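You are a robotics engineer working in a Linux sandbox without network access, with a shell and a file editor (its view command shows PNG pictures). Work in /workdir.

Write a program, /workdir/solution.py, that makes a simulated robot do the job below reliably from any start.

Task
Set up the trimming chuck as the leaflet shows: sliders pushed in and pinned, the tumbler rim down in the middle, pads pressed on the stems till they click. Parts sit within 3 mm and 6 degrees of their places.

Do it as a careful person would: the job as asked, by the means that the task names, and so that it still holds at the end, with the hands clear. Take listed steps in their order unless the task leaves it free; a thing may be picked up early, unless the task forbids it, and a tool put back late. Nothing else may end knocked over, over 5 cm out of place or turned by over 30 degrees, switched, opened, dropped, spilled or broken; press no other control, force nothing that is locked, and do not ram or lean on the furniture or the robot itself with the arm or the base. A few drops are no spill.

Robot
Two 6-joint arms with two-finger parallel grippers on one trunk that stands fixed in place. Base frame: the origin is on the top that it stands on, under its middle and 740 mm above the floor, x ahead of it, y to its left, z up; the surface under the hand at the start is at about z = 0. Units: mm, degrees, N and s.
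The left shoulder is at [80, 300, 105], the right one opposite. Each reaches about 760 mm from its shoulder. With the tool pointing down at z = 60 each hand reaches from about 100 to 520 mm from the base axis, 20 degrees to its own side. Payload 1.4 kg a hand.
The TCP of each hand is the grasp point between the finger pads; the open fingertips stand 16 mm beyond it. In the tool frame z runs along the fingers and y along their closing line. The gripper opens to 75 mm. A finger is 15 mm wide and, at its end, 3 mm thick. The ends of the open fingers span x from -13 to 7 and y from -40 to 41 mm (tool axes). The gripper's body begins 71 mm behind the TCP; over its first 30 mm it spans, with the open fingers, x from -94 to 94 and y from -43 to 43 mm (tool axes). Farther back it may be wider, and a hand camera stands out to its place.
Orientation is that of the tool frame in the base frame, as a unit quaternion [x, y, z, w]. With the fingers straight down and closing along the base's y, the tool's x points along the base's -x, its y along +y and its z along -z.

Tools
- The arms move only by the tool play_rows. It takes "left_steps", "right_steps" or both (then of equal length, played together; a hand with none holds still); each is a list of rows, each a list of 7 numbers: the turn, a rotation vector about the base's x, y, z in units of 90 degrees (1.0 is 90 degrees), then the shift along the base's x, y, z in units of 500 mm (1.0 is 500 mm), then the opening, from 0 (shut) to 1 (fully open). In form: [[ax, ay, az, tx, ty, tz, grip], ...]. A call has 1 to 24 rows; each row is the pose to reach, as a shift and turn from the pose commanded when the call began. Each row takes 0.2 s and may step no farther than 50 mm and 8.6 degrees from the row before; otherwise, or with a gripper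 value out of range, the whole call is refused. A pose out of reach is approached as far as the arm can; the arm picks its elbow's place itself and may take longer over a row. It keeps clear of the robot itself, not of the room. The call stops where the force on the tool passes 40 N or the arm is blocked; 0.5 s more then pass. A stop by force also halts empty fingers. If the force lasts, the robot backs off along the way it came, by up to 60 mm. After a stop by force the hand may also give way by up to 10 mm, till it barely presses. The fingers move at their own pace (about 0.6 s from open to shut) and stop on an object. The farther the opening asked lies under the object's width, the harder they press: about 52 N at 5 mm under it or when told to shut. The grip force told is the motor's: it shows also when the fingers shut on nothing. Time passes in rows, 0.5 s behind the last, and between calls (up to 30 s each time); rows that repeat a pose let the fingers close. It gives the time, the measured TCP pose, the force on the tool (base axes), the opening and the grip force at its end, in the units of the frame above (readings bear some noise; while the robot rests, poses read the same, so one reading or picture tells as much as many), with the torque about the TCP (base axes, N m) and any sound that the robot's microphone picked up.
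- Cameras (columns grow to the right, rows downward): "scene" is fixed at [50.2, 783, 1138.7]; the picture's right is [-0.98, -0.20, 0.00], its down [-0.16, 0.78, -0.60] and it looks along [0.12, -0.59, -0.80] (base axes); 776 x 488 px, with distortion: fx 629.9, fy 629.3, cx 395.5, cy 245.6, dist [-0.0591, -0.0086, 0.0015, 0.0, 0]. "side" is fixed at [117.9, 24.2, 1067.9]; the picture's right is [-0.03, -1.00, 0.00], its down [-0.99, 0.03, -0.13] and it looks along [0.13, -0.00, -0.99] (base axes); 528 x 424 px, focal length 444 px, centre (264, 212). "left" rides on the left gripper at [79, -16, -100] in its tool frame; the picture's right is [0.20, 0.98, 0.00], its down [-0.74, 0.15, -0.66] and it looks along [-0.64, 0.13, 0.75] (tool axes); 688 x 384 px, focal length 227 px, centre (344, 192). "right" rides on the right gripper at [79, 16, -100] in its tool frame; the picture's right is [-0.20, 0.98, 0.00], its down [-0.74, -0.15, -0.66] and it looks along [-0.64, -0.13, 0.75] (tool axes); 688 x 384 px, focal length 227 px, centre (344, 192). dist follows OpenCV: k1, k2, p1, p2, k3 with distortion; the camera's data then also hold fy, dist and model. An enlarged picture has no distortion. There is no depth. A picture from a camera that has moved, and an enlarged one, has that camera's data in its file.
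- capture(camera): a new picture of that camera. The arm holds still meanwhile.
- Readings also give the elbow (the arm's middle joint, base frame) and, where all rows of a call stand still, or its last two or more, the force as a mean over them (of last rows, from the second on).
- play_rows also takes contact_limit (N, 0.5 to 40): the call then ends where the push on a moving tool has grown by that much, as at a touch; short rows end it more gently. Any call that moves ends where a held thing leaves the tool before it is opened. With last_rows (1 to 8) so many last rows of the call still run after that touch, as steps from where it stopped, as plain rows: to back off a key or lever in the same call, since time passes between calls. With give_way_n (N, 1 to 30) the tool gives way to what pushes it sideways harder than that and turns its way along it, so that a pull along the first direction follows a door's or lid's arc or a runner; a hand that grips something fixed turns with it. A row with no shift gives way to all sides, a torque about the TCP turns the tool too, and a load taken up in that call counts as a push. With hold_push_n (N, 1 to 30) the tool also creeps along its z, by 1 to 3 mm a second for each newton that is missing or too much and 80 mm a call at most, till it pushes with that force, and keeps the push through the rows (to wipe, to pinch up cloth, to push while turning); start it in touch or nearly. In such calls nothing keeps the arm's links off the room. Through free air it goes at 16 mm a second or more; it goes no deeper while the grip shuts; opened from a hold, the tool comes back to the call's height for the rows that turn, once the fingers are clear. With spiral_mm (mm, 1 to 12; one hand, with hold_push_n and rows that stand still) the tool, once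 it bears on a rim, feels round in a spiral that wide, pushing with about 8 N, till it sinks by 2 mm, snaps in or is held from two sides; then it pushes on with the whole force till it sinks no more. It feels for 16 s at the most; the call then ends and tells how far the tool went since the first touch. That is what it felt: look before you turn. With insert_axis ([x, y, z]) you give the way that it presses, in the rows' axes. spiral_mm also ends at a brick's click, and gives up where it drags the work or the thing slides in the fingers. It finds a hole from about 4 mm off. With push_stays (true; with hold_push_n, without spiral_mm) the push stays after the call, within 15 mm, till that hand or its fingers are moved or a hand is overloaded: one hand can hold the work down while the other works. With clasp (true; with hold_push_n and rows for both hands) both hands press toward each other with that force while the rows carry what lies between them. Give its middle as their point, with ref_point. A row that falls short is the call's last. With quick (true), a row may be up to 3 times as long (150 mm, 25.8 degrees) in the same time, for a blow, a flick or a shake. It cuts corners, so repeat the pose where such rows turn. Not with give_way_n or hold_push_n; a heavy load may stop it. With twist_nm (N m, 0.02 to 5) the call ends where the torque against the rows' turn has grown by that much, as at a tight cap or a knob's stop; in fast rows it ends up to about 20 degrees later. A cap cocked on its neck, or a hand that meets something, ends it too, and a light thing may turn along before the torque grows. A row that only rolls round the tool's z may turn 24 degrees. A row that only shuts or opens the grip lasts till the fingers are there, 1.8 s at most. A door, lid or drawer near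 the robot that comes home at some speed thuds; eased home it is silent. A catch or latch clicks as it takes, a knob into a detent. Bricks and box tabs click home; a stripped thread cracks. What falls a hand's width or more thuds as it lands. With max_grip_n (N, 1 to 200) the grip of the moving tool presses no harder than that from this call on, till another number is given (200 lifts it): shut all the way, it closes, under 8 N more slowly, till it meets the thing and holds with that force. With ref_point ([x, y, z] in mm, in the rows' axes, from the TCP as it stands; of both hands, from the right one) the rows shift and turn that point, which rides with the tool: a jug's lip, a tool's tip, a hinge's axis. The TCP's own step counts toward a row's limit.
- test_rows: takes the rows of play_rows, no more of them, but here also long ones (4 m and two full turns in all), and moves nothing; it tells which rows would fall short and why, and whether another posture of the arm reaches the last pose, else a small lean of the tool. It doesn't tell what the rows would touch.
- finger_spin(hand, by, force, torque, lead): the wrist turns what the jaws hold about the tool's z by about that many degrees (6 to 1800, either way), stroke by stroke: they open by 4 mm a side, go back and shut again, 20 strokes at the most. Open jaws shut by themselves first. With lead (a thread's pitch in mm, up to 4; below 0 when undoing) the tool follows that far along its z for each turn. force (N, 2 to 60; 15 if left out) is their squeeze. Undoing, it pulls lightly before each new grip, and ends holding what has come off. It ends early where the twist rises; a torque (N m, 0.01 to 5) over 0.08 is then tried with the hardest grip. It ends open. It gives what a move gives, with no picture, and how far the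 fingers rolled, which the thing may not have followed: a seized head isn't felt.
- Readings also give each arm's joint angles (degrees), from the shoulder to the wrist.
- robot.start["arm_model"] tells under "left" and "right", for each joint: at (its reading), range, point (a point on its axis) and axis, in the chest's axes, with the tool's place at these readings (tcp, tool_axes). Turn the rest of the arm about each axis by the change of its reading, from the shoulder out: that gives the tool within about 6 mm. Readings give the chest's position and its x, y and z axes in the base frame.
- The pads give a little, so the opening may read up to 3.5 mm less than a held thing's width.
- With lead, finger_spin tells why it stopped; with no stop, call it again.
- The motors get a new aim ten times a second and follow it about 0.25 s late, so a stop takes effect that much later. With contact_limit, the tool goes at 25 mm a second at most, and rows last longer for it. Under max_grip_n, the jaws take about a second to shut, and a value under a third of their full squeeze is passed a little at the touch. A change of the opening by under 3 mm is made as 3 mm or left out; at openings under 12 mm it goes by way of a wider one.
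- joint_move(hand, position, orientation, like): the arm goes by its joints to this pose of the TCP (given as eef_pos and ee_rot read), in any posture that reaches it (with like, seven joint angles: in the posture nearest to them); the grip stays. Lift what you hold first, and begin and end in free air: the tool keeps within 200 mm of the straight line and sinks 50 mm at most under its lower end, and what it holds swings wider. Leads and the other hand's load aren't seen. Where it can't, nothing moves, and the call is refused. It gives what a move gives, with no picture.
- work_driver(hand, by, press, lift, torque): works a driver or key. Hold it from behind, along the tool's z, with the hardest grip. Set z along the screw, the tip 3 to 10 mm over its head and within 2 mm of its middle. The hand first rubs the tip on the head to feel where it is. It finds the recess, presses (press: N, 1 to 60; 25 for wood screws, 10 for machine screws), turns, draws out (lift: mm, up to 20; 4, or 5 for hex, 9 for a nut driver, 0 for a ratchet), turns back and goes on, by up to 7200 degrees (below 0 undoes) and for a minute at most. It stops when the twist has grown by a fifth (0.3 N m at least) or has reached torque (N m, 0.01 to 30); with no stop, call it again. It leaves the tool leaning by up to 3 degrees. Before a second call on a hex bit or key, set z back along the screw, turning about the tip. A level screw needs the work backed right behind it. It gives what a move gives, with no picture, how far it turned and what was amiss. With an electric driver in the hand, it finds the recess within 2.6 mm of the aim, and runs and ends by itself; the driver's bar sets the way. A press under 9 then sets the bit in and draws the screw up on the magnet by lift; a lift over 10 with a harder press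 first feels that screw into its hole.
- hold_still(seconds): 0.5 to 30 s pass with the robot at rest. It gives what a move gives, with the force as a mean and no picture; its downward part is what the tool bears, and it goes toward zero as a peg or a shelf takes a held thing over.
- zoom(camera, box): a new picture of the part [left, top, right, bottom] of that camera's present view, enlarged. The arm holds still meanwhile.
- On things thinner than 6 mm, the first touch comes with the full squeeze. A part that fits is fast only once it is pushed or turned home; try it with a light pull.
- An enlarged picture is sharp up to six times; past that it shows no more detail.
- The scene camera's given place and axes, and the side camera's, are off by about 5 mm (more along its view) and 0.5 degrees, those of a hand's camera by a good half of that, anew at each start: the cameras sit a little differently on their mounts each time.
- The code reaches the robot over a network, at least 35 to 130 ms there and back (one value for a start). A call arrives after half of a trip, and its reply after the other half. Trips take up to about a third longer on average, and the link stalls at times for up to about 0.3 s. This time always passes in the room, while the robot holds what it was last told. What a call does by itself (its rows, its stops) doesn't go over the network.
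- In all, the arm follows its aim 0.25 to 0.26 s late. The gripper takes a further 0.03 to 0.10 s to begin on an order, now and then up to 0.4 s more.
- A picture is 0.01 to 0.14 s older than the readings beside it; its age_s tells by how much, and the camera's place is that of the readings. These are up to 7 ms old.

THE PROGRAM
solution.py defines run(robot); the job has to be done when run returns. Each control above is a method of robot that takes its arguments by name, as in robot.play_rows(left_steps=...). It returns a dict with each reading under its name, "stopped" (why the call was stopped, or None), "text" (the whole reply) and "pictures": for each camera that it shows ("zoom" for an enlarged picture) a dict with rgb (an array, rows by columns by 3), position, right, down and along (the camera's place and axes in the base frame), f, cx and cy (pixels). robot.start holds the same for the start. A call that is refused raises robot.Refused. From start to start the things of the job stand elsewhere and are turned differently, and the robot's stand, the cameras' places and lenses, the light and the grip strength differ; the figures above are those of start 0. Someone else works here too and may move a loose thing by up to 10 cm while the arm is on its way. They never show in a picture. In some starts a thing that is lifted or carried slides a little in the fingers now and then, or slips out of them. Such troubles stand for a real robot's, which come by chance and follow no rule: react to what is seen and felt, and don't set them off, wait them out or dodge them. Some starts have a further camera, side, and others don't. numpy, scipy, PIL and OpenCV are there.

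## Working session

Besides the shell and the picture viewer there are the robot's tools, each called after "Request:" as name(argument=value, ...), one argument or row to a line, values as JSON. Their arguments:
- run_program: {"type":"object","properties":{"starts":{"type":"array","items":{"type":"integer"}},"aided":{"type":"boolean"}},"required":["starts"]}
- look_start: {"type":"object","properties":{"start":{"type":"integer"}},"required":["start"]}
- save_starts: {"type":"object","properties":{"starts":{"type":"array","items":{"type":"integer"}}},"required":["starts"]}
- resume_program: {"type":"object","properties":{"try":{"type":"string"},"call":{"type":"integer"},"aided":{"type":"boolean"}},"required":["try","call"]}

Start 0 reads:
time_s: 0.0
left_eef_pos: [397.8, 295.8, 122.5]
left_ee_rot: [0.0, 1.0, -0.004, -0.002]
left_ft_force: [0.0, 0.1, -0.7]
left_wrist_torque: [0.01, 0.02, 0.01]
left_opening: 74.9
left_grip_force: 0.0
left_joint angles: [0.4, 24.8, 0.0, 74.8, 80.5, 89.5, 0.5]
left_elbow: [190.8, 299.0, 345.1]
right_eef_pos: [398.0, -295.4, 124.0]
right_ee_rot: [0.0, 1.0, 0.004, -0.007]
right_ft_force: [-0.4, -0.3, 0.6]
right_wrist_torque: [0.0, 0.03, -0.03]
right_opening: 74.9
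right_grip_force: 0.2
right_joint angles: [0.5, 25.5, 0.0, 73.6, 81.6, 89.5, 0.5]
right_elbow: [194.2, -299.1, 343.1]
chest position: [0.0, 0.1, 104.9]
chest axes: [[1.0, 0.0, 0.0], [0.0, 1.0, 0.0], [0.0, 0.0, 1.0]]
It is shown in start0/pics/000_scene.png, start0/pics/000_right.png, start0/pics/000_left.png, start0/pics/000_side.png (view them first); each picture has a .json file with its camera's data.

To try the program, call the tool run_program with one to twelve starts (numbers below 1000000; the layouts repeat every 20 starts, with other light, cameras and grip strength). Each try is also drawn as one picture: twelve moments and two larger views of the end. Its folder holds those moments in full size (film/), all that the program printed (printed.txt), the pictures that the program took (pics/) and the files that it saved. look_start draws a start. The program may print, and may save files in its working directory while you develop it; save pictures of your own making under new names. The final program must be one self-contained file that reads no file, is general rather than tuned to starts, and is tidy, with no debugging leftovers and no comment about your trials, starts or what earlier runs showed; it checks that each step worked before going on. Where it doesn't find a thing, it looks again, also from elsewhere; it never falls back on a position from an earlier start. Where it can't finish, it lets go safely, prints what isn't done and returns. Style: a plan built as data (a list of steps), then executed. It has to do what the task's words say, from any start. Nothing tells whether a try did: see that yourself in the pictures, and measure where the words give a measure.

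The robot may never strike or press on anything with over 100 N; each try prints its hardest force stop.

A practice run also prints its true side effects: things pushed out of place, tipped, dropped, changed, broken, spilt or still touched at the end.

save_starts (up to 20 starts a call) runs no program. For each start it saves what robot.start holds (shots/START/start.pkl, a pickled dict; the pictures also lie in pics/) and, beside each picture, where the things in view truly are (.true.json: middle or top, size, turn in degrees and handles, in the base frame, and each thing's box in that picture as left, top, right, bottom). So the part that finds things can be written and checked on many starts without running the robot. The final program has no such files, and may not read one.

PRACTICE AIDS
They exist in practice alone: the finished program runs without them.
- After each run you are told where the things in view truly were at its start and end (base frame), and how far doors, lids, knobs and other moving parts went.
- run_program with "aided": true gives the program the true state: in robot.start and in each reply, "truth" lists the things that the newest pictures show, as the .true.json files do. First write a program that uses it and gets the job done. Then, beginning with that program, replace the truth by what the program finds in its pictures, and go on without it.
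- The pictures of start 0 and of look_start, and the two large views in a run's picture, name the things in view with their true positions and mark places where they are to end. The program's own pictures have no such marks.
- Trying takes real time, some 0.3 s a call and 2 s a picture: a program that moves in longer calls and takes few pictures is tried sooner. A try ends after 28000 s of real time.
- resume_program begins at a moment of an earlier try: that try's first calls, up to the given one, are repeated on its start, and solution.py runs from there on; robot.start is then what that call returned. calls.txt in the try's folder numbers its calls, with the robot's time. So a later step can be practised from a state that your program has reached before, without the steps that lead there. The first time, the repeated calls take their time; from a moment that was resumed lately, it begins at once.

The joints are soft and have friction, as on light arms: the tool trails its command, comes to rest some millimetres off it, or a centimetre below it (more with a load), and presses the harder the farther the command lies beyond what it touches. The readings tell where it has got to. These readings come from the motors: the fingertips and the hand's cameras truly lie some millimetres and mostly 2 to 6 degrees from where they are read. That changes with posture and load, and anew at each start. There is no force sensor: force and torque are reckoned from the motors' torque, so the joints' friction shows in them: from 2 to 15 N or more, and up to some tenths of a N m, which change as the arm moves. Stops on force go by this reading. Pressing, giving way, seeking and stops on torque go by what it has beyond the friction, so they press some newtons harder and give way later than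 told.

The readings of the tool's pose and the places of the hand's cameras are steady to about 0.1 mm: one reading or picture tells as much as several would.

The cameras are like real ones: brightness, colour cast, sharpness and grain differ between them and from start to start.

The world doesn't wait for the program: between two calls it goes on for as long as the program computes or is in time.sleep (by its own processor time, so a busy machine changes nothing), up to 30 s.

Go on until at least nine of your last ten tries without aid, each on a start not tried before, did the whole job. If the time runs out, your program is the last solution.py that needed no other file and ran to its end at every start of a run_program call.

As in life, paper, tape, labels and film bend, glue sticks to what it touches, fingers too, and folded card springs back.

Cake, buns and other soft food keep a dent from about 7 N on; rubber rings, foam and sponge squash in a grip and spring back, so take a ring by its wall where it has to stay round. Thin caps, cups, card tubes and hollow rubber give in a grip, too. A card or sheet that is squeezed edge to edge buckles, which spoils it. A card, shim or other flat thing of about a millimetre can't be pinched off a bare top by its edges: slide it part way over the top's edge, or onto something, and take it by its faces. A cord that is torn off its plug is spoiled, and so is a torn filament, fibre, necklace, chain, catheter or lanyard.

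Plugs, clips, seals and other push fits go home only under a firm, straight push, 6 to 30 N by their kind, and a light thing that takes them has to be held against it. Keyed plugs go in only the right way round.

```bash
cd /workdir; ls -laR . | head -50; cat start0/pics/*.json; nproc; free -g; python3 -c "import cv2, scipy, numpy; print(cv2.__version__, scipy.__version__, numpy.__version__)"; pip list 2>/dev/null
```

```text
.:
total 16
drwxr-xr-x  4 agent agent 4096 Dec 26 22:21 .
drwxr-xr-x 22 root  root  4096 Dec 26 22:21 ..
drwxr-xr-x  2 agent agent 4096 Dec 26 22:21 pics
drwxr-xr-x  3 agent agent 4096 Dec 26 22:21 start0

./pics:
total 8
drwxr-xr-x 2 agent agent 4096 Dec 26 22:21 .
drwxr-xr-x 4 agent agent 4096 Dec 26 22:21 ..

./start0:
total 12
drwxr-xr-x 3 agent agent 4096 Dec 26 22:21 .
drwxr-xr-x 4 agent agent 4096 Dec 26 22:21 ..
drwxr-xr-x 2 agent agent 4096 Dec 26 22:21 pics

./start0/pics:
total 1676
drwxr-xr-x 2 agent agent   4096 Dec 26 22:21 .
drwxr-xr-x 3 agent agent   4096 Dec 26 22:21 ..
-rw-r--r-- 1 agent agent    192 Jan  1  1970 000_left.json
-rw-r--r-- 1 agent agent 420122 Jan  1  1970 000_left.png
-rw-r--r-- 1 agent agent    197 Jan  1  1970 000_right.json
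-rw-r--r-- 1 agent agent 374336 Jan  1  1970 000_right.png
-rw-r--r-- 1 agent agent    272 Jan  1  1970 000_scene.json
-rw-r--r-- 1 agent agent 532550 Jan  1  1970 000_scene.png
-rw-r--r-- 1 agent agent    195 Jan  1  1970 000_side.json
-rw-r--r-- 1 agent agent 353152 Jan  1  1970 000_side.png
{"position": [318.9, 280.5, 223.9], "right": [-0.202, 0.9794, -0.0064], "down": [0.7404, 0.157, 0.6536], "along": [0.641, 0.1272, -0.7568], "f": 226.9, "cx": 344.0, "cy": 192.0, "age_s": 0.11}{"position": [319.3, -279.8, 223.8], "right": [0.2046, 0.9788, 0.0065], "down": [0.7462, -0.1603, 0.6461], "along": [0.6335, -0.1273, -0.7632], "f": 226.9, "cx": 344.0, "cy": 192.0, "age_s": 0.099}{"position": [50.2, 783.0, 1138.7], "right": [-0.9806, -0.1959, 0.0], "down": [-0.1561, 0.7815, -0.6041], "along": [0.1184, -0.5924, -0.7969], "f": 629.9, "cx": 395.5, "cy": 245.6, "fy": 629.3, "dist": [-0.0591, -0.0086, 0.0015, 0.0, 0], "model": "radial", "age_s": 0.107}{"position": [117.9, 24.2, 1067.9], "right": [-0.0336, -0.9994, 0.0], "down": [-0.9914, 0.0333, -0.1266], "along": [0.1265, -0.0042, -0.992], "f": 444.0, "cx": 264.0, "cy": 212.0, "age_s": 0.086}2
               total        used        free      shared  buff/cache   available
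Mem:               3           0           3           0           0           3
Swap:              0           0           0
4.12.0 1.16.1 2.3.5
```

View /workdir/start0/pics/000_scene.png

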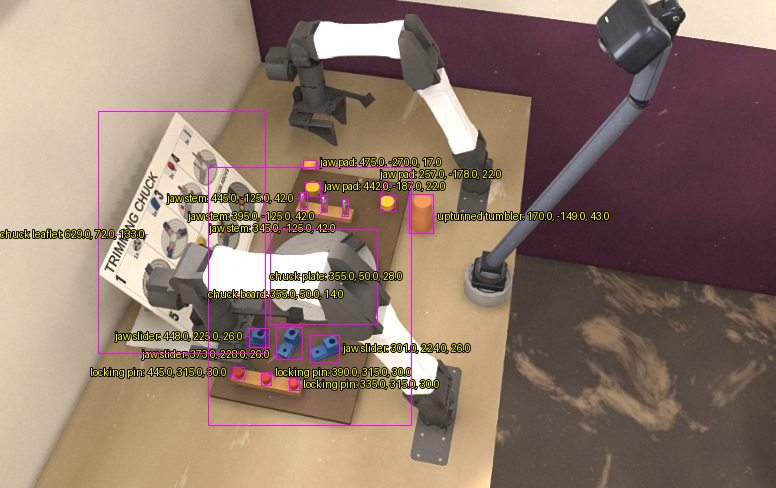

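View /workdir/start0/pics/000_side.png

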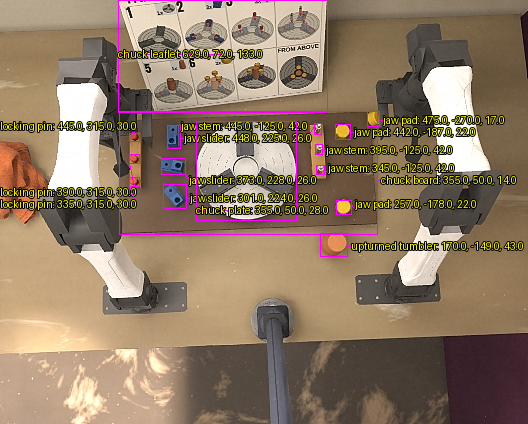

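View /workdir/start0/pics/000_left.png

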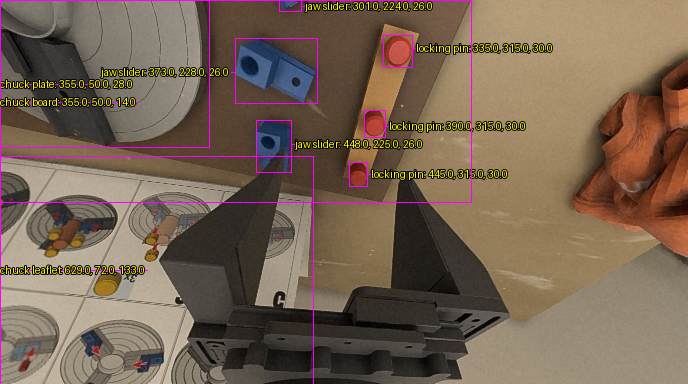

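View /workdir/start0/pics/000_right.png

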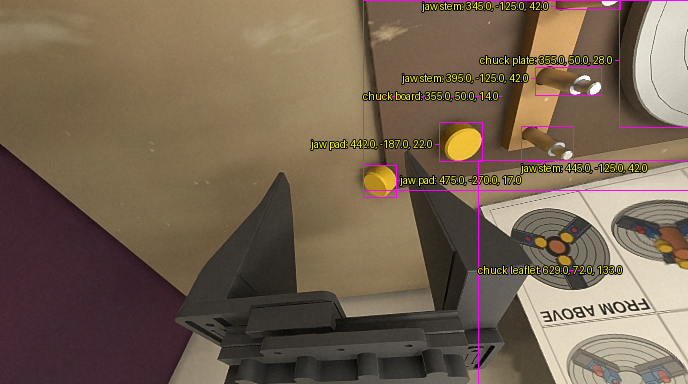

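Request:
save_starts(
  starts=[0,1,2,3,4,5,6,7,8,9,10,11,12,13,14,15,16,17,18,19],
)

```text
shots/0: start.pkl, pics/000_scene.true.json, pics/000_right.true.json, pics/000_left.true.json, pics/000_side.true.json
shots/1: start.pkl, pics/000_scene.true.json, pics/000_right.true.json, pics/000_left.true.json, pics/000_side.true.json
shots/2: start.pkl, pics/000_scene.true.json, pics/000_right.true.json, pics/000_left.true.json, pics/000_side.true.json
shots/3: start.pkl, pics/000_scene.true.json, pics/000_right.true.json, pics/000_left.true.json, pics/000_side.true.json
shots/4: start.pkl, pics/000_scene.true.json, pics/000_right.true.json, pics/000_left.true.json, pics/000_side.true.json
shots/5: start.pkl, pics/000_scene.true.json, pics/000_right.true.json, pics/000_left.true.json, pics/000_side.true.json
shots/6: start.pkl, pics/000_scene.true.json, pics/000_right.true.json, pics/000_left.true.json, pics/000_side.true.json
shots/7: start.pkl, pics/000_scene.true.json, pics/000_right.true.json, pics/000_left.true.json, pics/000_side.true.json
shots/8: start.pkl, pics/000_scene.true.json, pics/000_right.true.json, pics/000_left.true.json, pics/000_side.true.json
shots/9: start.pkl, pics/000_scene.true.json, pics/000_right.true.json, pics/000_left.true.json, pics/000_side.true.json
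shots/10: start.pkl, pics/000_scene.true.json, pics/000_right.true.json, pics/000_left.true.json, pics/000_side.true.json
shots/11: start.pkl, pics/000_scene.true.json, pics/000_right.true.json, pics/000_left.true.json, pics/000_side.true.json
shots/12: start.pkl, pics/000_scene.true.json, pics/000_right.true.json, pics/000_left.true.json, pics/000_side.true.json
shots/13: start.pkl, pics/000_scene.true.json, pics/000_right.true.json, pics/000_left.true.json, pics/000_side.true.json
shots/14: start.pkl, pics/000_scene.true.json, pics/000_right.true.json, pics/000_left.true.json, pics/000_side.true.json
shots/15: start.pkl, pics/000_scene.true.json, pics/000_right.true.json, pics/000_left.true.json, pics/000_side.true.json
shots/16: start.pkl, pics/000_scene.true.json, pics/000_right.true.json, pics/000_left.true.json, pics/000_side.true.json
shots/17: start.pkl, pics/000_scene.true.json, pics/000_right.true.json, pics/000_left.true.json, pics/000_side.true.json
shots/18: start.pkl, pics/000_scene.true.json, pics/000_right.true.json, pics/000_left.true.json, pics/000_side.true.json
shots/19: start.pkl, pics/000_scene.true.json, pics/000_right.true.json, pics/000_left.true.json, pics/000_side.true.json
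```

```bash
cd /workdir; cat > solution.py <<'E'
import pickle, numpy as np
from PIL import Image
def run(robot):
    s=robot.start
    for k,v in s.items():
        if k!='pictures': print(k, repr(v))
    print(dir(robot))
    for n,(cam,box) in enumerate([('side',[115,0,335,115]),('side',[115,0,225,60]),('side',[215,0,325,60]),('side',[115,50,225,115]),('side',[215,45,330,110]),('side',[190,120,305,225]),('side',[120,115,200,215]),('side',[300,105,390,260]),('scene',[90,105,280,300])]):
        r=robot.zoom(camera=cam,box=box)
        p=r['pictures']['zoom']
        print({k:(v if k!='rgb' else v.shape) for k,v in p.items()})
    print({k:v for k,v in r.items() if k!='pictures'})
E
```

```text
(no output)
```

Request:
run_program(
  starts=[0],
  aided=true,
)

```text
start 0: the program ran to its end; ended at 1 s after 9 calls; force stops 0; side effects: none; picture: runs/002_start0/film.png
truly, at the start (base frame, mm): jaw slider middle [448.0, 225.0, 26.0], turned 0.0 degrees; locking pin middle [445.0, 315.0, 30.0], turned -90.0 degrees; jaw stem middle [445.0, -125.0, 42.0], turned -90.0 degrees; jaw slider middle [373.0, 228.0, 26.0], turned 76.0 degrees; locking pin middle [390.0, 315.0, 30.0], turned -90.0 degrees; jaw stem middle [395.0, -125.0, 42.0], turned -90.0 degrees; jaw slider middle [301.0, 224.0, 26.0], turned 36.0 degrees; locking pin middle [335.0, 315.0, 30.0], turned -90.0 degrees; jaw stem middle [345.0, -125.0, 42.0], turned -90.0 degrees; upturned tumbler middle [170.0, -149.0, 43.0], turned 125.0 degrees; jaw pad middle [475.0, -270.0, 17.0], turned 10.0 degrees; jaw pad middle [442.0, -187.0, 22.0], turned 79.0 degrees; jaw pad middle [257.0, -178.0, 22.0], turned -103.0 degrees; chuck plate middle [355.0, 50.0, 28.0], turned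 -90.0 degrees; chuck board middle [355.0, 50.0, 14.0], turned -90.0 degrees; chuck leaflet middle [629.0, 72.0, 133.0], turned -85.0 degrees
truly, at the end (base frame, mm): jaw slider middle [448.0, 225.0, 26.0], turned 0.0 degrees; locking pin middle [445.0, 315.0, 30.0], turned -90.0 degrees; jaw stem middle [445.0, -125.0, 42.0], turned -90.0 degrees; jaw slider middle [373.0, 228.0, 26.0], turned 76.0 degrees; locking pin middle [390.0, 315.0, 30.0], turned -90.0 degrees; jaw stem middle [395.0, -125.0, 42.0], turned -90.0 degrees; jaw slider middle [301.0, 224.0, 26.0], turned 36.0 degrees; locking pin middle [335.0, 315.0, 30.0], turned -90.0 degrees; jaw stem middle [345.0, -125.0, 42.0], turned -90.0 degrees; upturned tumbler middle [170.0, -149.0, 43.0], turned 125.0 degrees; jaw pad middle [475.0, -270.0, 17.0], turned 10.0 degrees; jaw pad middle [442.0, -187.0, 22.0], turned 79.0 degrees; jaw pad middle [257.0, -178.0, 22.0], turned -103.0 degrees; chuck plate middle [355.0, 50.0, 28.0], turned -90.0 degrees; chuck board middle [355.0, 50.0, 14.0], turned -90.0 degrees; chuck leaflet middle [629.0, 72.0, 133.0], turned -85.0 degrees
own': array([-0.1561,  0.7815, -0.6041]), 'along': array([ 0.1184, -0.5924, -0.7969]), 'f': 1544.2, 'cx': 911.5, 'cy': 352.3, 'age_s': 0.097, 'rgb': (487, 776, 3)}
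{'stopped': None, 'text': '2.45 times; it has an f, cx and cy of its own', '2.45 times; it has an f, cx and cy of its own': '', 'truth': [{'name': 'jaw slider', 'centre': [448.0, 225.0, 26.0], 'size': [54.0, 30.0, 28.0], 'yaw': 0.0, 'tilt': 0, 'foot_top_z': [12.0, 40.0]}, {'name': 'locking pin', 'centre': [445.0, 315.0, 30.0], 'size': [18.0, 18.0, 33.0], 'yaw': -90.0, 'tilt': 0, 'foot_top_z': [13.0, 46.0]}, {'name': 'jaw stem', 'centre': [445.0, -125.0, 42.0], 'size': [12.0, 12.0, 60.0], 'yaw': -90.0, 'tilt': 0, 'foot_top_z': [12.0, 72.0]}, {'name': 'jaw slider', 'centre': [373.0, 228.0, 26.0], 'size': [54.0, 30.0, 28.0], 'yaw': 76.0, 'tilt': 0, 'foot_top_z': [12.0, 40.0]}, {'name': 'locking pin', 'centre': [390.0, 315.0, 30.0], 'size': [18.0, 18.0, 33.0], 'yaw': -90.0, 'tilt': 0, 'foot_top_z': [13.0, 46.0]}, {'name': 'jaw stem', 'centre': [395.0, -125.0, 42.0], 'size': [12.0, 12.0, 60.0], 'yaw': -90.0, 'tilt': 0, 'foot_top_z': [12.0, 72.0]}, {'name': 'jaw slider', 'centre': [301.0, 224.0, 26.0], 'size': [54.0, 30.0, 28.0], 'yaw': 36.0, 'tilt': 0, 'foot_top_z': [12.0, 40.0]}, {'name': 'locking pin', 'centre': [335.0, 315.0, 30.0], 'size': [18.0, 18.0, 33.0], 'yaw': -90.0, 'tilt': 0, 'foot_top_z': [13.0, 46.0]}, {'name': 'jaw stem', 'centre': [345.0, -125.0, 42.0], 'size': [12.0, 12.0, 60.0], 'yaw': -90.0, 'tilt': 0, 'foot_top_z': [12.0, 72.0]}, {'name': 'upturned tumbler', 'centre': [170.0, -149.0, 43.0], 'size': [56.0, 56.0, 85.0], 'yaw': 125.0, 'tilt': 0, 'foot_top_z': [0.0, 85.0]}, {'name': 'jaw pad', 'centre': [475.0, -270.0, 17.0], 'size': [34.0, 34.0, 20.0], 'yaw': 10.0, 'tilt': 40, 'foot_top_z': [-4.0, 38.0]}, {'name': 'jaw pad', 'centre': [442.0, -187.0, 22.0], 'size': [34.0, 34.0, 20.0], 'yaw': 79.0, 'tilt': 0, 'foot_top_z': [12.0, 32.0]}, {'name': 'jaw pad', 'centre':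 [257.0, -178.0, 22.0], 'size': [34.0, 34.0, 20.0], 'yaw': -103.0, 'tilt': 0, 'foot_top_z': [12.0, 32.0]}, {'name': 'chuck plate', 'centre': [355.0, 50.0, 28.0], 'size': [240.0, 240.0, 32.0], 'yaw': -90.0, 'tilt': 0, 'foot_top_z': [12.0, 44.0]}, {'name': 'chuck board', 'centre': [355.0, 50.0, 14.0], 'size': [620.0, 280.0, 28.0], 'yaw': -90.0, 'tilt': 0, 'foot_top_z': [0.0, 28.0]}, {'name': 'chuck leaflet', 'centre': [629.0, 72.0, 133.0], 'size': [420.0, 193.0, 265.0], 'yaw': -85.0, 'tilt': 0, 'foot_top_z': [0.0, 265.0]}]}
```

```bash
cd /workdir; ls -R runs shots/0 pics; cut -c1-2500 runs/002_start0/printed.txt | head -40; cat shots/0/pics/000_side.true.json
```

```text
pics:

runs:
002_start0

runs/002_start0:
calls.txt
film
film.png
pics
printed.txt
solution.py

runs/002_start0/film:
00_0s.png
01_0s.png
02_0s.png
03_0s.png
04_0s.png
05_0s.png
06_1s.png
07_1s.png
08_1s.png
09_1s.png
10_1s.png
11_1s.png

runs/002_start0/pics:
000_left.json
000_left.png
000_right.json
000_right.png
000_scene.json
000_scene.png
000_side.json
000_side.png
001_zoom.json
001_zoom.png
002_zoom.json
002_zoom.png
003_zoom.json
003_zoom.png
004_zoom.json
004_zoom.png
005_zoom.json
005_zoom.png
006_zoom.json
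006_zoom.png
007_zoom.json
007_zoom.png
008_zoom.json
008_zoom.png
009_zoom.json
009_zoom.png

shots/0:
pics
start.pkl

shots/0/pics:
000_left.json
000_left.png
000_left.true.json
000_right.json
000_right.png
000_right.true.json
000_scene.json
000_scene.png
000_scene.true.json
000_side.json
000_side.png
000_side.true.json
stopped None
text 'time_s: 0.0\nleft_eef_pos: [397.8, 295.8, 122.5]\nleft_ee_rot: [0.0, 1.0, -0.004, -0.002]\nleft_ft_force: [0.0, 0.1, -0.7]\nleft_wrist_torque: [0.01, 0.02, 0.01]\nleft_opening: 74.9\nleft_grip_force: 0.0\nleft_joint angles: [0.4, 24.8, 0.0, 74.8, 80.5, 89.5, 0.5]\nleft_elbow: [190.8, 299.0, 345.1]\nright_eef_pos: [398.0, -295.4, 124.0]\nright_ee_rot: [0.0, 1.0, 0.004, -0.007]\nright_ft_force: [-0.4, -0.3, 0.6]\nright_wrist_torque: [0.0, 0.03, -0.03]\nright_opening: 74.9\nright_grip_force: 0.2\nright_joint angles: [0.5, 25.5, 0.0, 73.6, 81.6, 89.5, 0.5]\nright_elbow: [194.2, -299.1, 343.1]\nchest position: [0.0, 0.1, 104.9]\nchest axes: [[1.0, 0.0, 0.0], [0.0, 1.0, 0.0], [0.0, 0.0, 1.0]]'
time_s 0.0
left_eef_pos [397.8, 295.8, 122.5]
left_ee_rot [0.0, 1.0, -0.004, -0.002]
left_ft_force [0.0, 0.1, -0.7]
left_wrist_torque [0.01, 0.02, 0.01]
left_opening 74.9
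left_grip_force 0.0
left_joint angles [0.4, 24.8, 0.0, 74.8, 80.5, 89.5, 0.5]
left_elbow [190.8, 299.0, 345.1]
right_eef_pos [398.0, -295.4, 124.0]
right_ee_rot [0.0, 1.0, 0.004, -0.007]
right_ft_force [-0.4, -0.3, 0.6]
right_wrist_torque [0.0, 0.03, -0.03]
right_opening 74.9
right_grip_force 0.2
right_joint angles [0.5, 25.5, 0.0, 73.6, 81.6, 89.5, 0.5]
right_elbow [194.2, -299.1, 343.1]
chest position [0.0, 0.1, 104.9]
chest axes [[1.0, 0.0, 0.0], [0.0, 1.0, 0.0], [0.0, 0.0, 1.0]]
truth [{'name': 'jaw slider', 'centre': [448.0, 225.0, 26.0], 'size': [54.0, 30.0, 28.0], 'yaw': 0.0, 'tilt': 0, 'foot_top_z': [12.0, 40.0]}, {'name': 'locking pin', 'centre': [445.0, 315.0, 30.0], 'size': [18.0, 18.0, 33.0], 'yaw': -90.0, 'tilt': 0, 'foot_top_z': [13.0, 46.0]}, {'name': 'jaw stem', 'centre': [445.0, -125.0, 42.0], 'size': [12.0, 12.0, 60.0], 'yaw': -90.0, 'tilt': 0, 'foot_top_z': [12.0, 72.0]}, {'name': 'jaw slider', 'centre': [373.0, 228.0, 26.0], 'size': [54.0, 30.0, 28.0], 'yaw': 76.0, 'tilt': 0, 'foot_top_z': [12.0, 40.0]}, {'name': 'locking pin', 'centre': [390.0, 315.0, 30.0], 'size': [18.0, 18.0, 33.0], 'yaw': -90.0, 'tilt': 0, 'foot_top_z': [13.0, 46.0]}, {'name': 'jaw stem', 'centre': [395.0, -125.0, 42.0], 'size': [12.0, 12.0, 60.0], 'yaw': -90.0, 'tilt': 0, 'foot_top_z': [12.0, 72.0]}, {'name': 'jaw slider', 'centre': [301.0, 224.0, 26.0], 'size': [54.0, 30.0, 28.0], 'yaw': 36.0, 'tilt': 0, 'foot_top_z': [12.0, 40.0]}, {'name': 'locking pin', 'centre': [335.0, 315.0, 30.0], 'size': [18.0, 18.0, 33.0], 'yaw': -90.0, 'tilt': 0, 'foot_top_z': [13.0, 46.0]}, {'name': 'jaw stem', 'centre': [345.0, -125.0, 42.0], 'size': [12.0, 12.0, 60.0], 'yaw': -90.0, 'tilt': 0, 'foot_top_z': [12.0, 72.0]}, {'name': 'upturned tumbler', 'centre': [170.0, -149.0, 43.0], 'size': [56.0,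 56.0, 85.0], 'yaw': 125.0, 'tilt': 0, 'foot_top_z': [0.0, 85.0]}, {'name': 'jaw pad', 'centre': [475.0, -270.0, 17.0], 'size': [34.0, 34.0, 20.0], 'yaw': 10.0, 'tilt': 40, 'foot_top_z': [-4.0, 38.0]}, {'name': 'jaw pad', 'centre': [442.0, -187.0, 22.0], 'size': [34.0, 34.0, 20.0], 'yaw': 79.0, 'tilt': 0, 'foot_top_z': [12.0, 32.0]}, {'name': 'jaw pad', 'centre': [257.0, -178.0, 22.0], 'size': [34.0, 34.0, 20.0], 'yaw': -103.0, 'tilt': 0, 'foot_top_z': [12.0, 32.0]}, {'name': 'chuck plate', 'centre': [355.0, 50.0, 28.0], 'size': [240.0, 240.0, 32.0], 'yaw': -90.0, 'tilt': 0, 'foot_top_z': [12.0, 44.0]}, {'name': 'chuck board', 'centre': [355.0, 50.0, 14.0], 'size': [620.0, 280.0, 28.0], 'yaw': -90.0, 'tilt': 0, 'foot_top_z': [0.0, 28.0]}, {'name': 'chuck leaflet', 'centre': [629.0, 72.0, 133.0], 'size': [420.0, 193.0, 265.0], 'yaw': -85.0, 'tilt': 0, 'foot_top_z': [0.0, 265.0]}]
arm_model {'left': {'at': [0.45, 24.85, 0.0, 74.82, 80.54, 89.53, 0.48], 'range': [[-148.0, 173.0], [-88.0, 118.0], [0.0, 0.0], [2.0, 175.0], [-88.0, 88.0], [2.0, 178.0], [-118.0, 118.0]], 'point': [[60.0, 300.0, -40.9], [80.0, 299.8, 0.0], [80.0, 299.8, 0.0], [190.9, 299.0, 239.6], [442.5, 297.0, 257.6], [481.8, 296.7, 183.5], [442.1, 296.7, 148.3]], 'axis': [[0.0, 0.0, -1.0], [0.0078, 1.0, 0.0], [0.0, 0.0, 0.0], [0.0078, 1.0, 0.0], [0.0078, 1.0, 0.0], [1.0, -0.0078, -0.0036], [0.0036, 0.0081, 1.0]], 'slides': [False, False, False, False, False, False, False], 'tcp': [397.6, 295.6, 17.5], 'tool_axes': [[-1.0, -0.0005, 0.0037], [-0.0005, 1.0, -0.0081], [-0.0036, -0.0081, -1.0]]}, 'right': {'at': [0.48, 25.49, 0.0, 73.63, 81.63, 89.54, 0.52], 'range': [[-148.0, 173.0], [-88.0, 118.0], [0.0, 0.0], [2.0, 175.0], [-88.0, 88.0], [2.0, 178.0], [-118.0, 118.0]], 'point': [[60.0, -300.0, -40.9], [80.0, -299.8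, 0.0], [80.0, -299.8, 0.0], [193.6, -298.9, 238.3], [445.0, -296.8, 258.7], [483.6, -296.5, 184.2], [443.6, -296.5, 149.4]], 'axis': [[0.0, 0.0, 1.0], [-0.0083, 1.0, 0.0], [0.0, 0.0, 0.0], [-0.0083, 1.0, 0.0], [-0.0083, 1.0, 0.0], [-0.9999, -0.0083, 0.0131], [-0.0132, 0.0079, -0.9999]], 'slides': [False, False, False, False, False, False, False], 'tcp': [397.9, -295.4, 19.0], 'tool_axes': [[-0.9999, 0.0007, 0.0132], [0.0009, 1.0, 0.0079], [-0.0132, 0.0079, -0.9999]]}}
['Refused', '__class__', '__delattr__', '__dict__', '__dir__', '__doc__', '__eq__', '__firstlineno__', '__format__', '__ge__', '__getattr__', '__getattribute__', '__getstate__', '__gt__', '__hash__', '__init__', '__init_subclass__', '__le__', '__lt__', '__module__', '__ne__', '__new__', '__reduce__', '__reduce_ex__', '__repr__', '__setattr__', '__sizeof__', '__static_attributes__', '__str__', '__subclasshook__', '__weakref__', '_answer', '_n', 'start']
{'position': array([ 117.9,   24.2, 1067.9]), 'right': array([-0.0336, -0.9994,  0.    ]), 'down': array([-0.9914,  0.0333, -0.1266]), 'along': array([ 0.1265, -0.0042, -0.992 ]), 'f': 1065.5, 'cx': 357.6, 'cy': 508.8, 'age_s': 0.089, 'rgb': (424, 528, 3)}
{'position': array([ 117.9,   24.2, 1067.9]), 'right': array([-0.0336, -0.9994,  0.    ]), 'down': array([-0.9914,  0.0333, -0.1266]), 'along': array([ 0.1265, -0.0042, -0.992 ]), 'f': 2131.1, 'cx': 715.2, 'cy': 1017.6, 'age_s': 0.102, 'rgb': (424, 528, 3)}
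{'position': array([ 117.9,   24.2, 1067.9]), 'right': array([-0.0336, -0.9994,  0.    ]), 'down': array([-0.9914,  0.0333, -0.1266]), 'along': array([ 0.1265, -0.0042, -0.992 ]), 'f': 2131.1, 'cx': 235.2, 'cy': 1017.6, 'age_s': 0.106, 'rgb': (424, 528, 3)}
{'position': array([ 117.9,   24.2, 1067.9]), 'right': array([-0.0336, -0.9994,  0.    ]), 'down': array([-0.9914,  0.0333, -0.1266]), 'along': array([ 0.1265, -0.0042, -0.992 ]), 'f': 2131.1, 'cx': 715.2, 'cy': 833.6, 'age_s': 0.096, 'rgb': (424, 528, 3)}
{'position': array([ 117.9,   24.2, 1067.9]), 'right': array([-0.0336, -0.9994,  0.    ]), 'down': array([-0.9914,  0.0333, -0.1266]), 'along': array([ 0.1265, -0.0042, -0.992 ]), 'f': 2038.4, 'cx': 225.0, 'cy': 829.5, 'age_s': 0.109, 'rgb': (424, 528, 3)}
{'position': array([ 117.9,   24.2, 1067.9]), 'right': array([-0.0336, -0.9994,  0.    ]), 'down': array([-0.9914,  0.0333, -0.1266]), 'along': array([ 0.1265, -0.0042, -0.992 ]), 'f': 1792.8, 'cx': 330.6, 'cy': 371.5, 'age_s': 0.079, 'rgb': (424, 528, 3)}
{'position': array([ 117.9,   24.2, 1067.9]), 'right': array([-0.0336, -0.9994,  0.    ]), 'down': array([-0.9914,  0.0333, -0.1266]), 'along': array([ 0.1265, -0.0042, -0.992 ]), 'f': 1882.4, 'cx': 705.0, 'cy': 411.3, 'age_s': 0.083, 'rgb': (424, 528, 3)}
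{'position': array([ 117.9,   24.2, 1067.9]), 'right': array([-0.0336, -0.9994,  0.    ]), 'down': array([-0.9914,  0.0333, -0.1266]), 'along': array([ 0.1265, -0.0042, -0.992 ]), 'f': 1214.5, 'cx': 42.4, 'cy': 292.7, 'age_s': 0.096, 'rgb': (424, 528, 3)}
{'position': array([  50.2,  783. , 1138.7]), 'right': array([-0.9806, -0.1959,  0.    ]), 'down': array([-0.1561,  0.7815, -0.6041]), 'along': array([ 0.1184, -0.5924, -0.7969]), 'f': 1544.2, 'cx': 911.5, 'cy': 352.3, 'age_s': 0.097, 'rgb': (487, 776, 3)}
{'stopped': None, 'text': '2.45 times; it has an f, cx and cy of its own', '2.45 times; it has an f, cx and cy of its own': '', 'truth': [{'name': 'jaw slider', 'centre': [448.0, 225.0, 26.0], 'size': [54.0, 30.0, 28.0], 'yaw': 0.0, 'tilt': 0, 'foot_top_z': [12.0, 40.0]}, {'name': 'locking pin', 'centre': [445.0, 315.0, 30.0], 'size': [18.0, 18.0, 33.0], 'yaw': -90.0, 'tilt': 0, 'foot_top_z': [13.0, 46.0]}, {'name': 'jaw stem', 'centre': [445.0, -125.0, 42.0], 'size': [12.0, 12.0, 60.0], 'yaw': -90.0, 'tilt': 0, 'foot_top_z': [12.0, 72.0]}, {'name': 'jaw slider', 'centre': [373.0, 228.0, 26.0], 'size': [54.0, 30.0, 28.0], 'yaw': 76.0, 'tilt': 0, 'foot_top_z': [12.0, 40.0]}, {'name': 'locking pin', 'centre': [390.0, 315.0, 30.0], 'size': [18.0, 18.0, 33.0], 'yaw': -90.0, 'tilt': 0, 'foot_top_z': [13.0, 46.0]}, {'name': 'jaw stem', 'centre': [395.0, -125.0, 42.0], 'size': [12.0, 12.0, 60.0], 'yaw': -90.0, 'tilt': 0, 'foot_top_z': [12.0, 72.0]}, {'name': 'jaw slider', 'centre': [301.0, 224.0, 26.0], 'size': [54.0, 30.0, 28.0], 'yaw': 36.0, 'tilt': 0, 'foot_top_z': [12.0, 40.0]}, {'name': 'locking pin', 'centre': [335.0, 315.0, 30.0], 'size': [18.0, 18.0, 33.0], 'yaw': -90.0, 'tilt': 0, 'foot_top_z': [13.0, 46.0]}, {'name': 'jaw stem', 'centre': [345.0, -125.0, 42.0], 'size':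 [12.0, 12.0, 60.0], 'yaw': -90.0, 'tilt': 0, 'foot_top_z': [12.0, 72.0]}, {'name': 'upturned tumbler', 'centre': [170.0, -149.0, 43.0], 'size': [56.0, 56.0, 85.0], 'yaw': 125.0, 'tilt': 0, 'foot_top_z': [0.0, 85.0]}, {'name': 'jaw pad', 'centre': [475.0, -270.0, 17.0], 'size': [34.0, 34.0, 20.0], 'yaw': 10.0, 'tilt': 40, 'foot_top_z': [-4.0, 38.0]}, {'name': 'jaw pad', 'centre': [442.0, -187.0, 22.0], 'size': [34.0, 34.0, 20.0], 'yaw': 79.0, 'tilt': 0, 'foot_top_z': [12.0, 32.0]}, {'name': 'jaw pad', 'centre': [257.0, -178.0, 22.0], 'size': [34.0, 34.0, 20.0], 'yaw': -103.0, 'tilt': 0, 'foot_top_z': [12.0, 32.0]}, {'name': 'chuck plate', 'centre': [355.0, 50.0, 28.0], 'size': [240.0, 240.0, 32.0], 'yaw': -90.0, 'tilt': 0, 'foot_top_z': [12.0, 44.0]}, {'name': 'chuck board', 'centre': [355.0, 50.0, 14.0], 'size': [620.0, 280.0, 28.0], 'yaw': -90.0, 'tilt': 0, 'foot_top_z': [0.0, 28.0]}, {'name': 'chuck leaflet', 'centre': [629.0, 72.0, 133.0], 'size': [420.0, 193.0, 265.0], 'yaw': -85.0, 'tilt': 0, 'foot_top_z': [0.0, 265.0]}]}
{"time_s": 0.0, "things": [{"name": "jaw slider", "centre": [448.0, 225.0, 26.0], "size": [54.0, 30.0, 28.0], "yaw": 0.0, "tilt": 0, "foot_top_z": [12.0, 40.0], "box": [167, 125, 180, 148]}, {"name": "locking pin", "centre": [445.0, 315.0, 30.0], "size": [18.0, 18.0, 33.0], "yaw": -90.0, "tilt": 0, "foot_top_z": [13.0, 46.0], "box": [129, 133, 139, 141]}, {"name": "jaw stem", "centre": [445.0, -125.0, 42.0], "size": [12.0, 12.0, 60.0], "yaw": -90.0, "tilt": 0, "foot_top_z": [12.0, 72.0], "box": [314, 123, 321, 134]}, {"name": "jaw slider", "centre": [373.0, 228.0, 26.0], "size": [54.0, 30.0, 28.0], "yaw": 76.0, "tilt": 0, "foot_top_z": [12.0, 40.0], "box": [161, 158, 185, 174]}, {"name": "locking pin", "centre": [390.0, 315.0, 30.0], "size": [18.0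, 18.0, 33.0], "yaw": -90.0, "tilt": 0, "foot_top_z": [13.0, 46.0], "box": [129, 154, 139, 163]}, {"name": "jaw stem", "centre": [395.0, -125.0, 42.0], "size": [12.0, 12.0, 60.0], "yaw": -90.0, "tilt": 0, "foot_top_z": [12.0, 72.0], "box": [315, 144, 322, 154]}, {"name": "jaw slider", "centre": [301.0, 224.0, 26.0], "size": [54.0, 30.0, 28.0], "yaw": 36.0, "tilt": 0, "foot_top_z": [12.0, 40.0], "box": [163, 184, 186, 208]}, {"name": "locking pin", "centre": [335.0, 315.0, 30.0], "size": [18.0, 18.0, 33.0], "yaw": -90.0, "tilt": 0, "foot_top_z": [13.0, 46.0], "box": [129, 177, 139, 186]}, {"name": "jaw stem", "centre": [345.0, -125.0, 42.0], "size": [12.0, 12.0, 60.0], "yaw": -90.0, "tilt": 0, "foot_top_z": [12.0, 72.0], "box": [316, 165, 324, 174]}, {"name": "upturned tumbler", "centre": [170.0, -149.0, 43.0], "size": [56.0, 56.0, 85.0], "yaw": 125.0, "tilt": 0, "foot_top_z": [0.0, 85.0], "box": [320, 233, 347, 256]}, {"name": "jaw pad", "centre": [475.0, -270.0, 17.0], "size": [34.0, 34.0, 20.0], "yaw": 10.0, "tilt": 40, "foot_top_z": [-4.0, 38.0], "box": [367, 111, 379, 126]}, {"name": "jaw pad", "centre": [442.0, -187.0, 22.0], "size": [34.0, 34.0, 20.0], "yaw": 79.0, "tilt": 0, "foot_top_z": [12.0, 32.0], "box": [335, 124, 350, 139]}, {"name": "jaw pad", "centre": [257.0, -178.0, 22.0], "size": [34.0, 34.0, 20.0], "yaw": -103.0, "tilt": 0, "foot_top_z": [12.0, 32.0], "box": [336, 200, 351, 214]}, {"name": "chuck plate", "centre": [355.0, 50.0, 28.0], "size": [240.0, 240.0, 32.0], "yaw": -90.0, "tilt": 0, "foot_top_z": [12.0, 44.0], "box": [196, 121, 296, 220]}, {"name": "chuck board", "centre": [355.0, 50.0, 14.0], "size": [620.0, 280.0, 28.0], "yaw": -90.0, "tilt": 0, "foot_top_z": [0.0, 28.0], "box": [119, 111, 377, 234]}, {"name": "chuck leaflet", "centre": [629.0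, 72.0, 133.0], "size": [420.0, 193.0, 265.0], "yaw": -85.0, "tilt": 0, "foot_top_z": [0.0, 265.0], "box": [118, 0, 327, 112]}]}
```

```bash
cd /workdir; mkdir -p tools v; cat > tools/mont.py <<'E'
import sys
from PIL import Image, ImageDraw
def mont(files,out,cols,scale=1.0,label=True):
    ims=[Image.open(f).convert('RGB') for f in files]
    ims=[i.resize((int(i.width*scale),int(i.height*scale)),Image.LANCZOS) for i in ims]
    w=max(i.width for i in ims);h=max(i.height for i in ims)
    rows=(len(ims)+cols-1)//cols
    M=Image.new('RGB',(w*cols,h*rows))
    for k,i in enumerate(ims):
        if label: ImageDraw.Draw(i).text((3,3),files[k][-34:],fill=(0,255,255))
        M.paste(i,((k%cols)*w,(k//cols)*h))
    M.save(out)
if __name__=='__main__':
    mont(sys.argv[4:],sys.argv[1],int(sys.argv[2]),float(sys.argv[3]))
E
python3 tools/mont.py v/a.png 2 1.5 runs/002_start0/pics/00[2345]_zoom.png; python3 tools/mont.py v/b.png 2 1.4 runs/002_start0/pics/00[6789]_zoom.png
```

```text
(no output)
```

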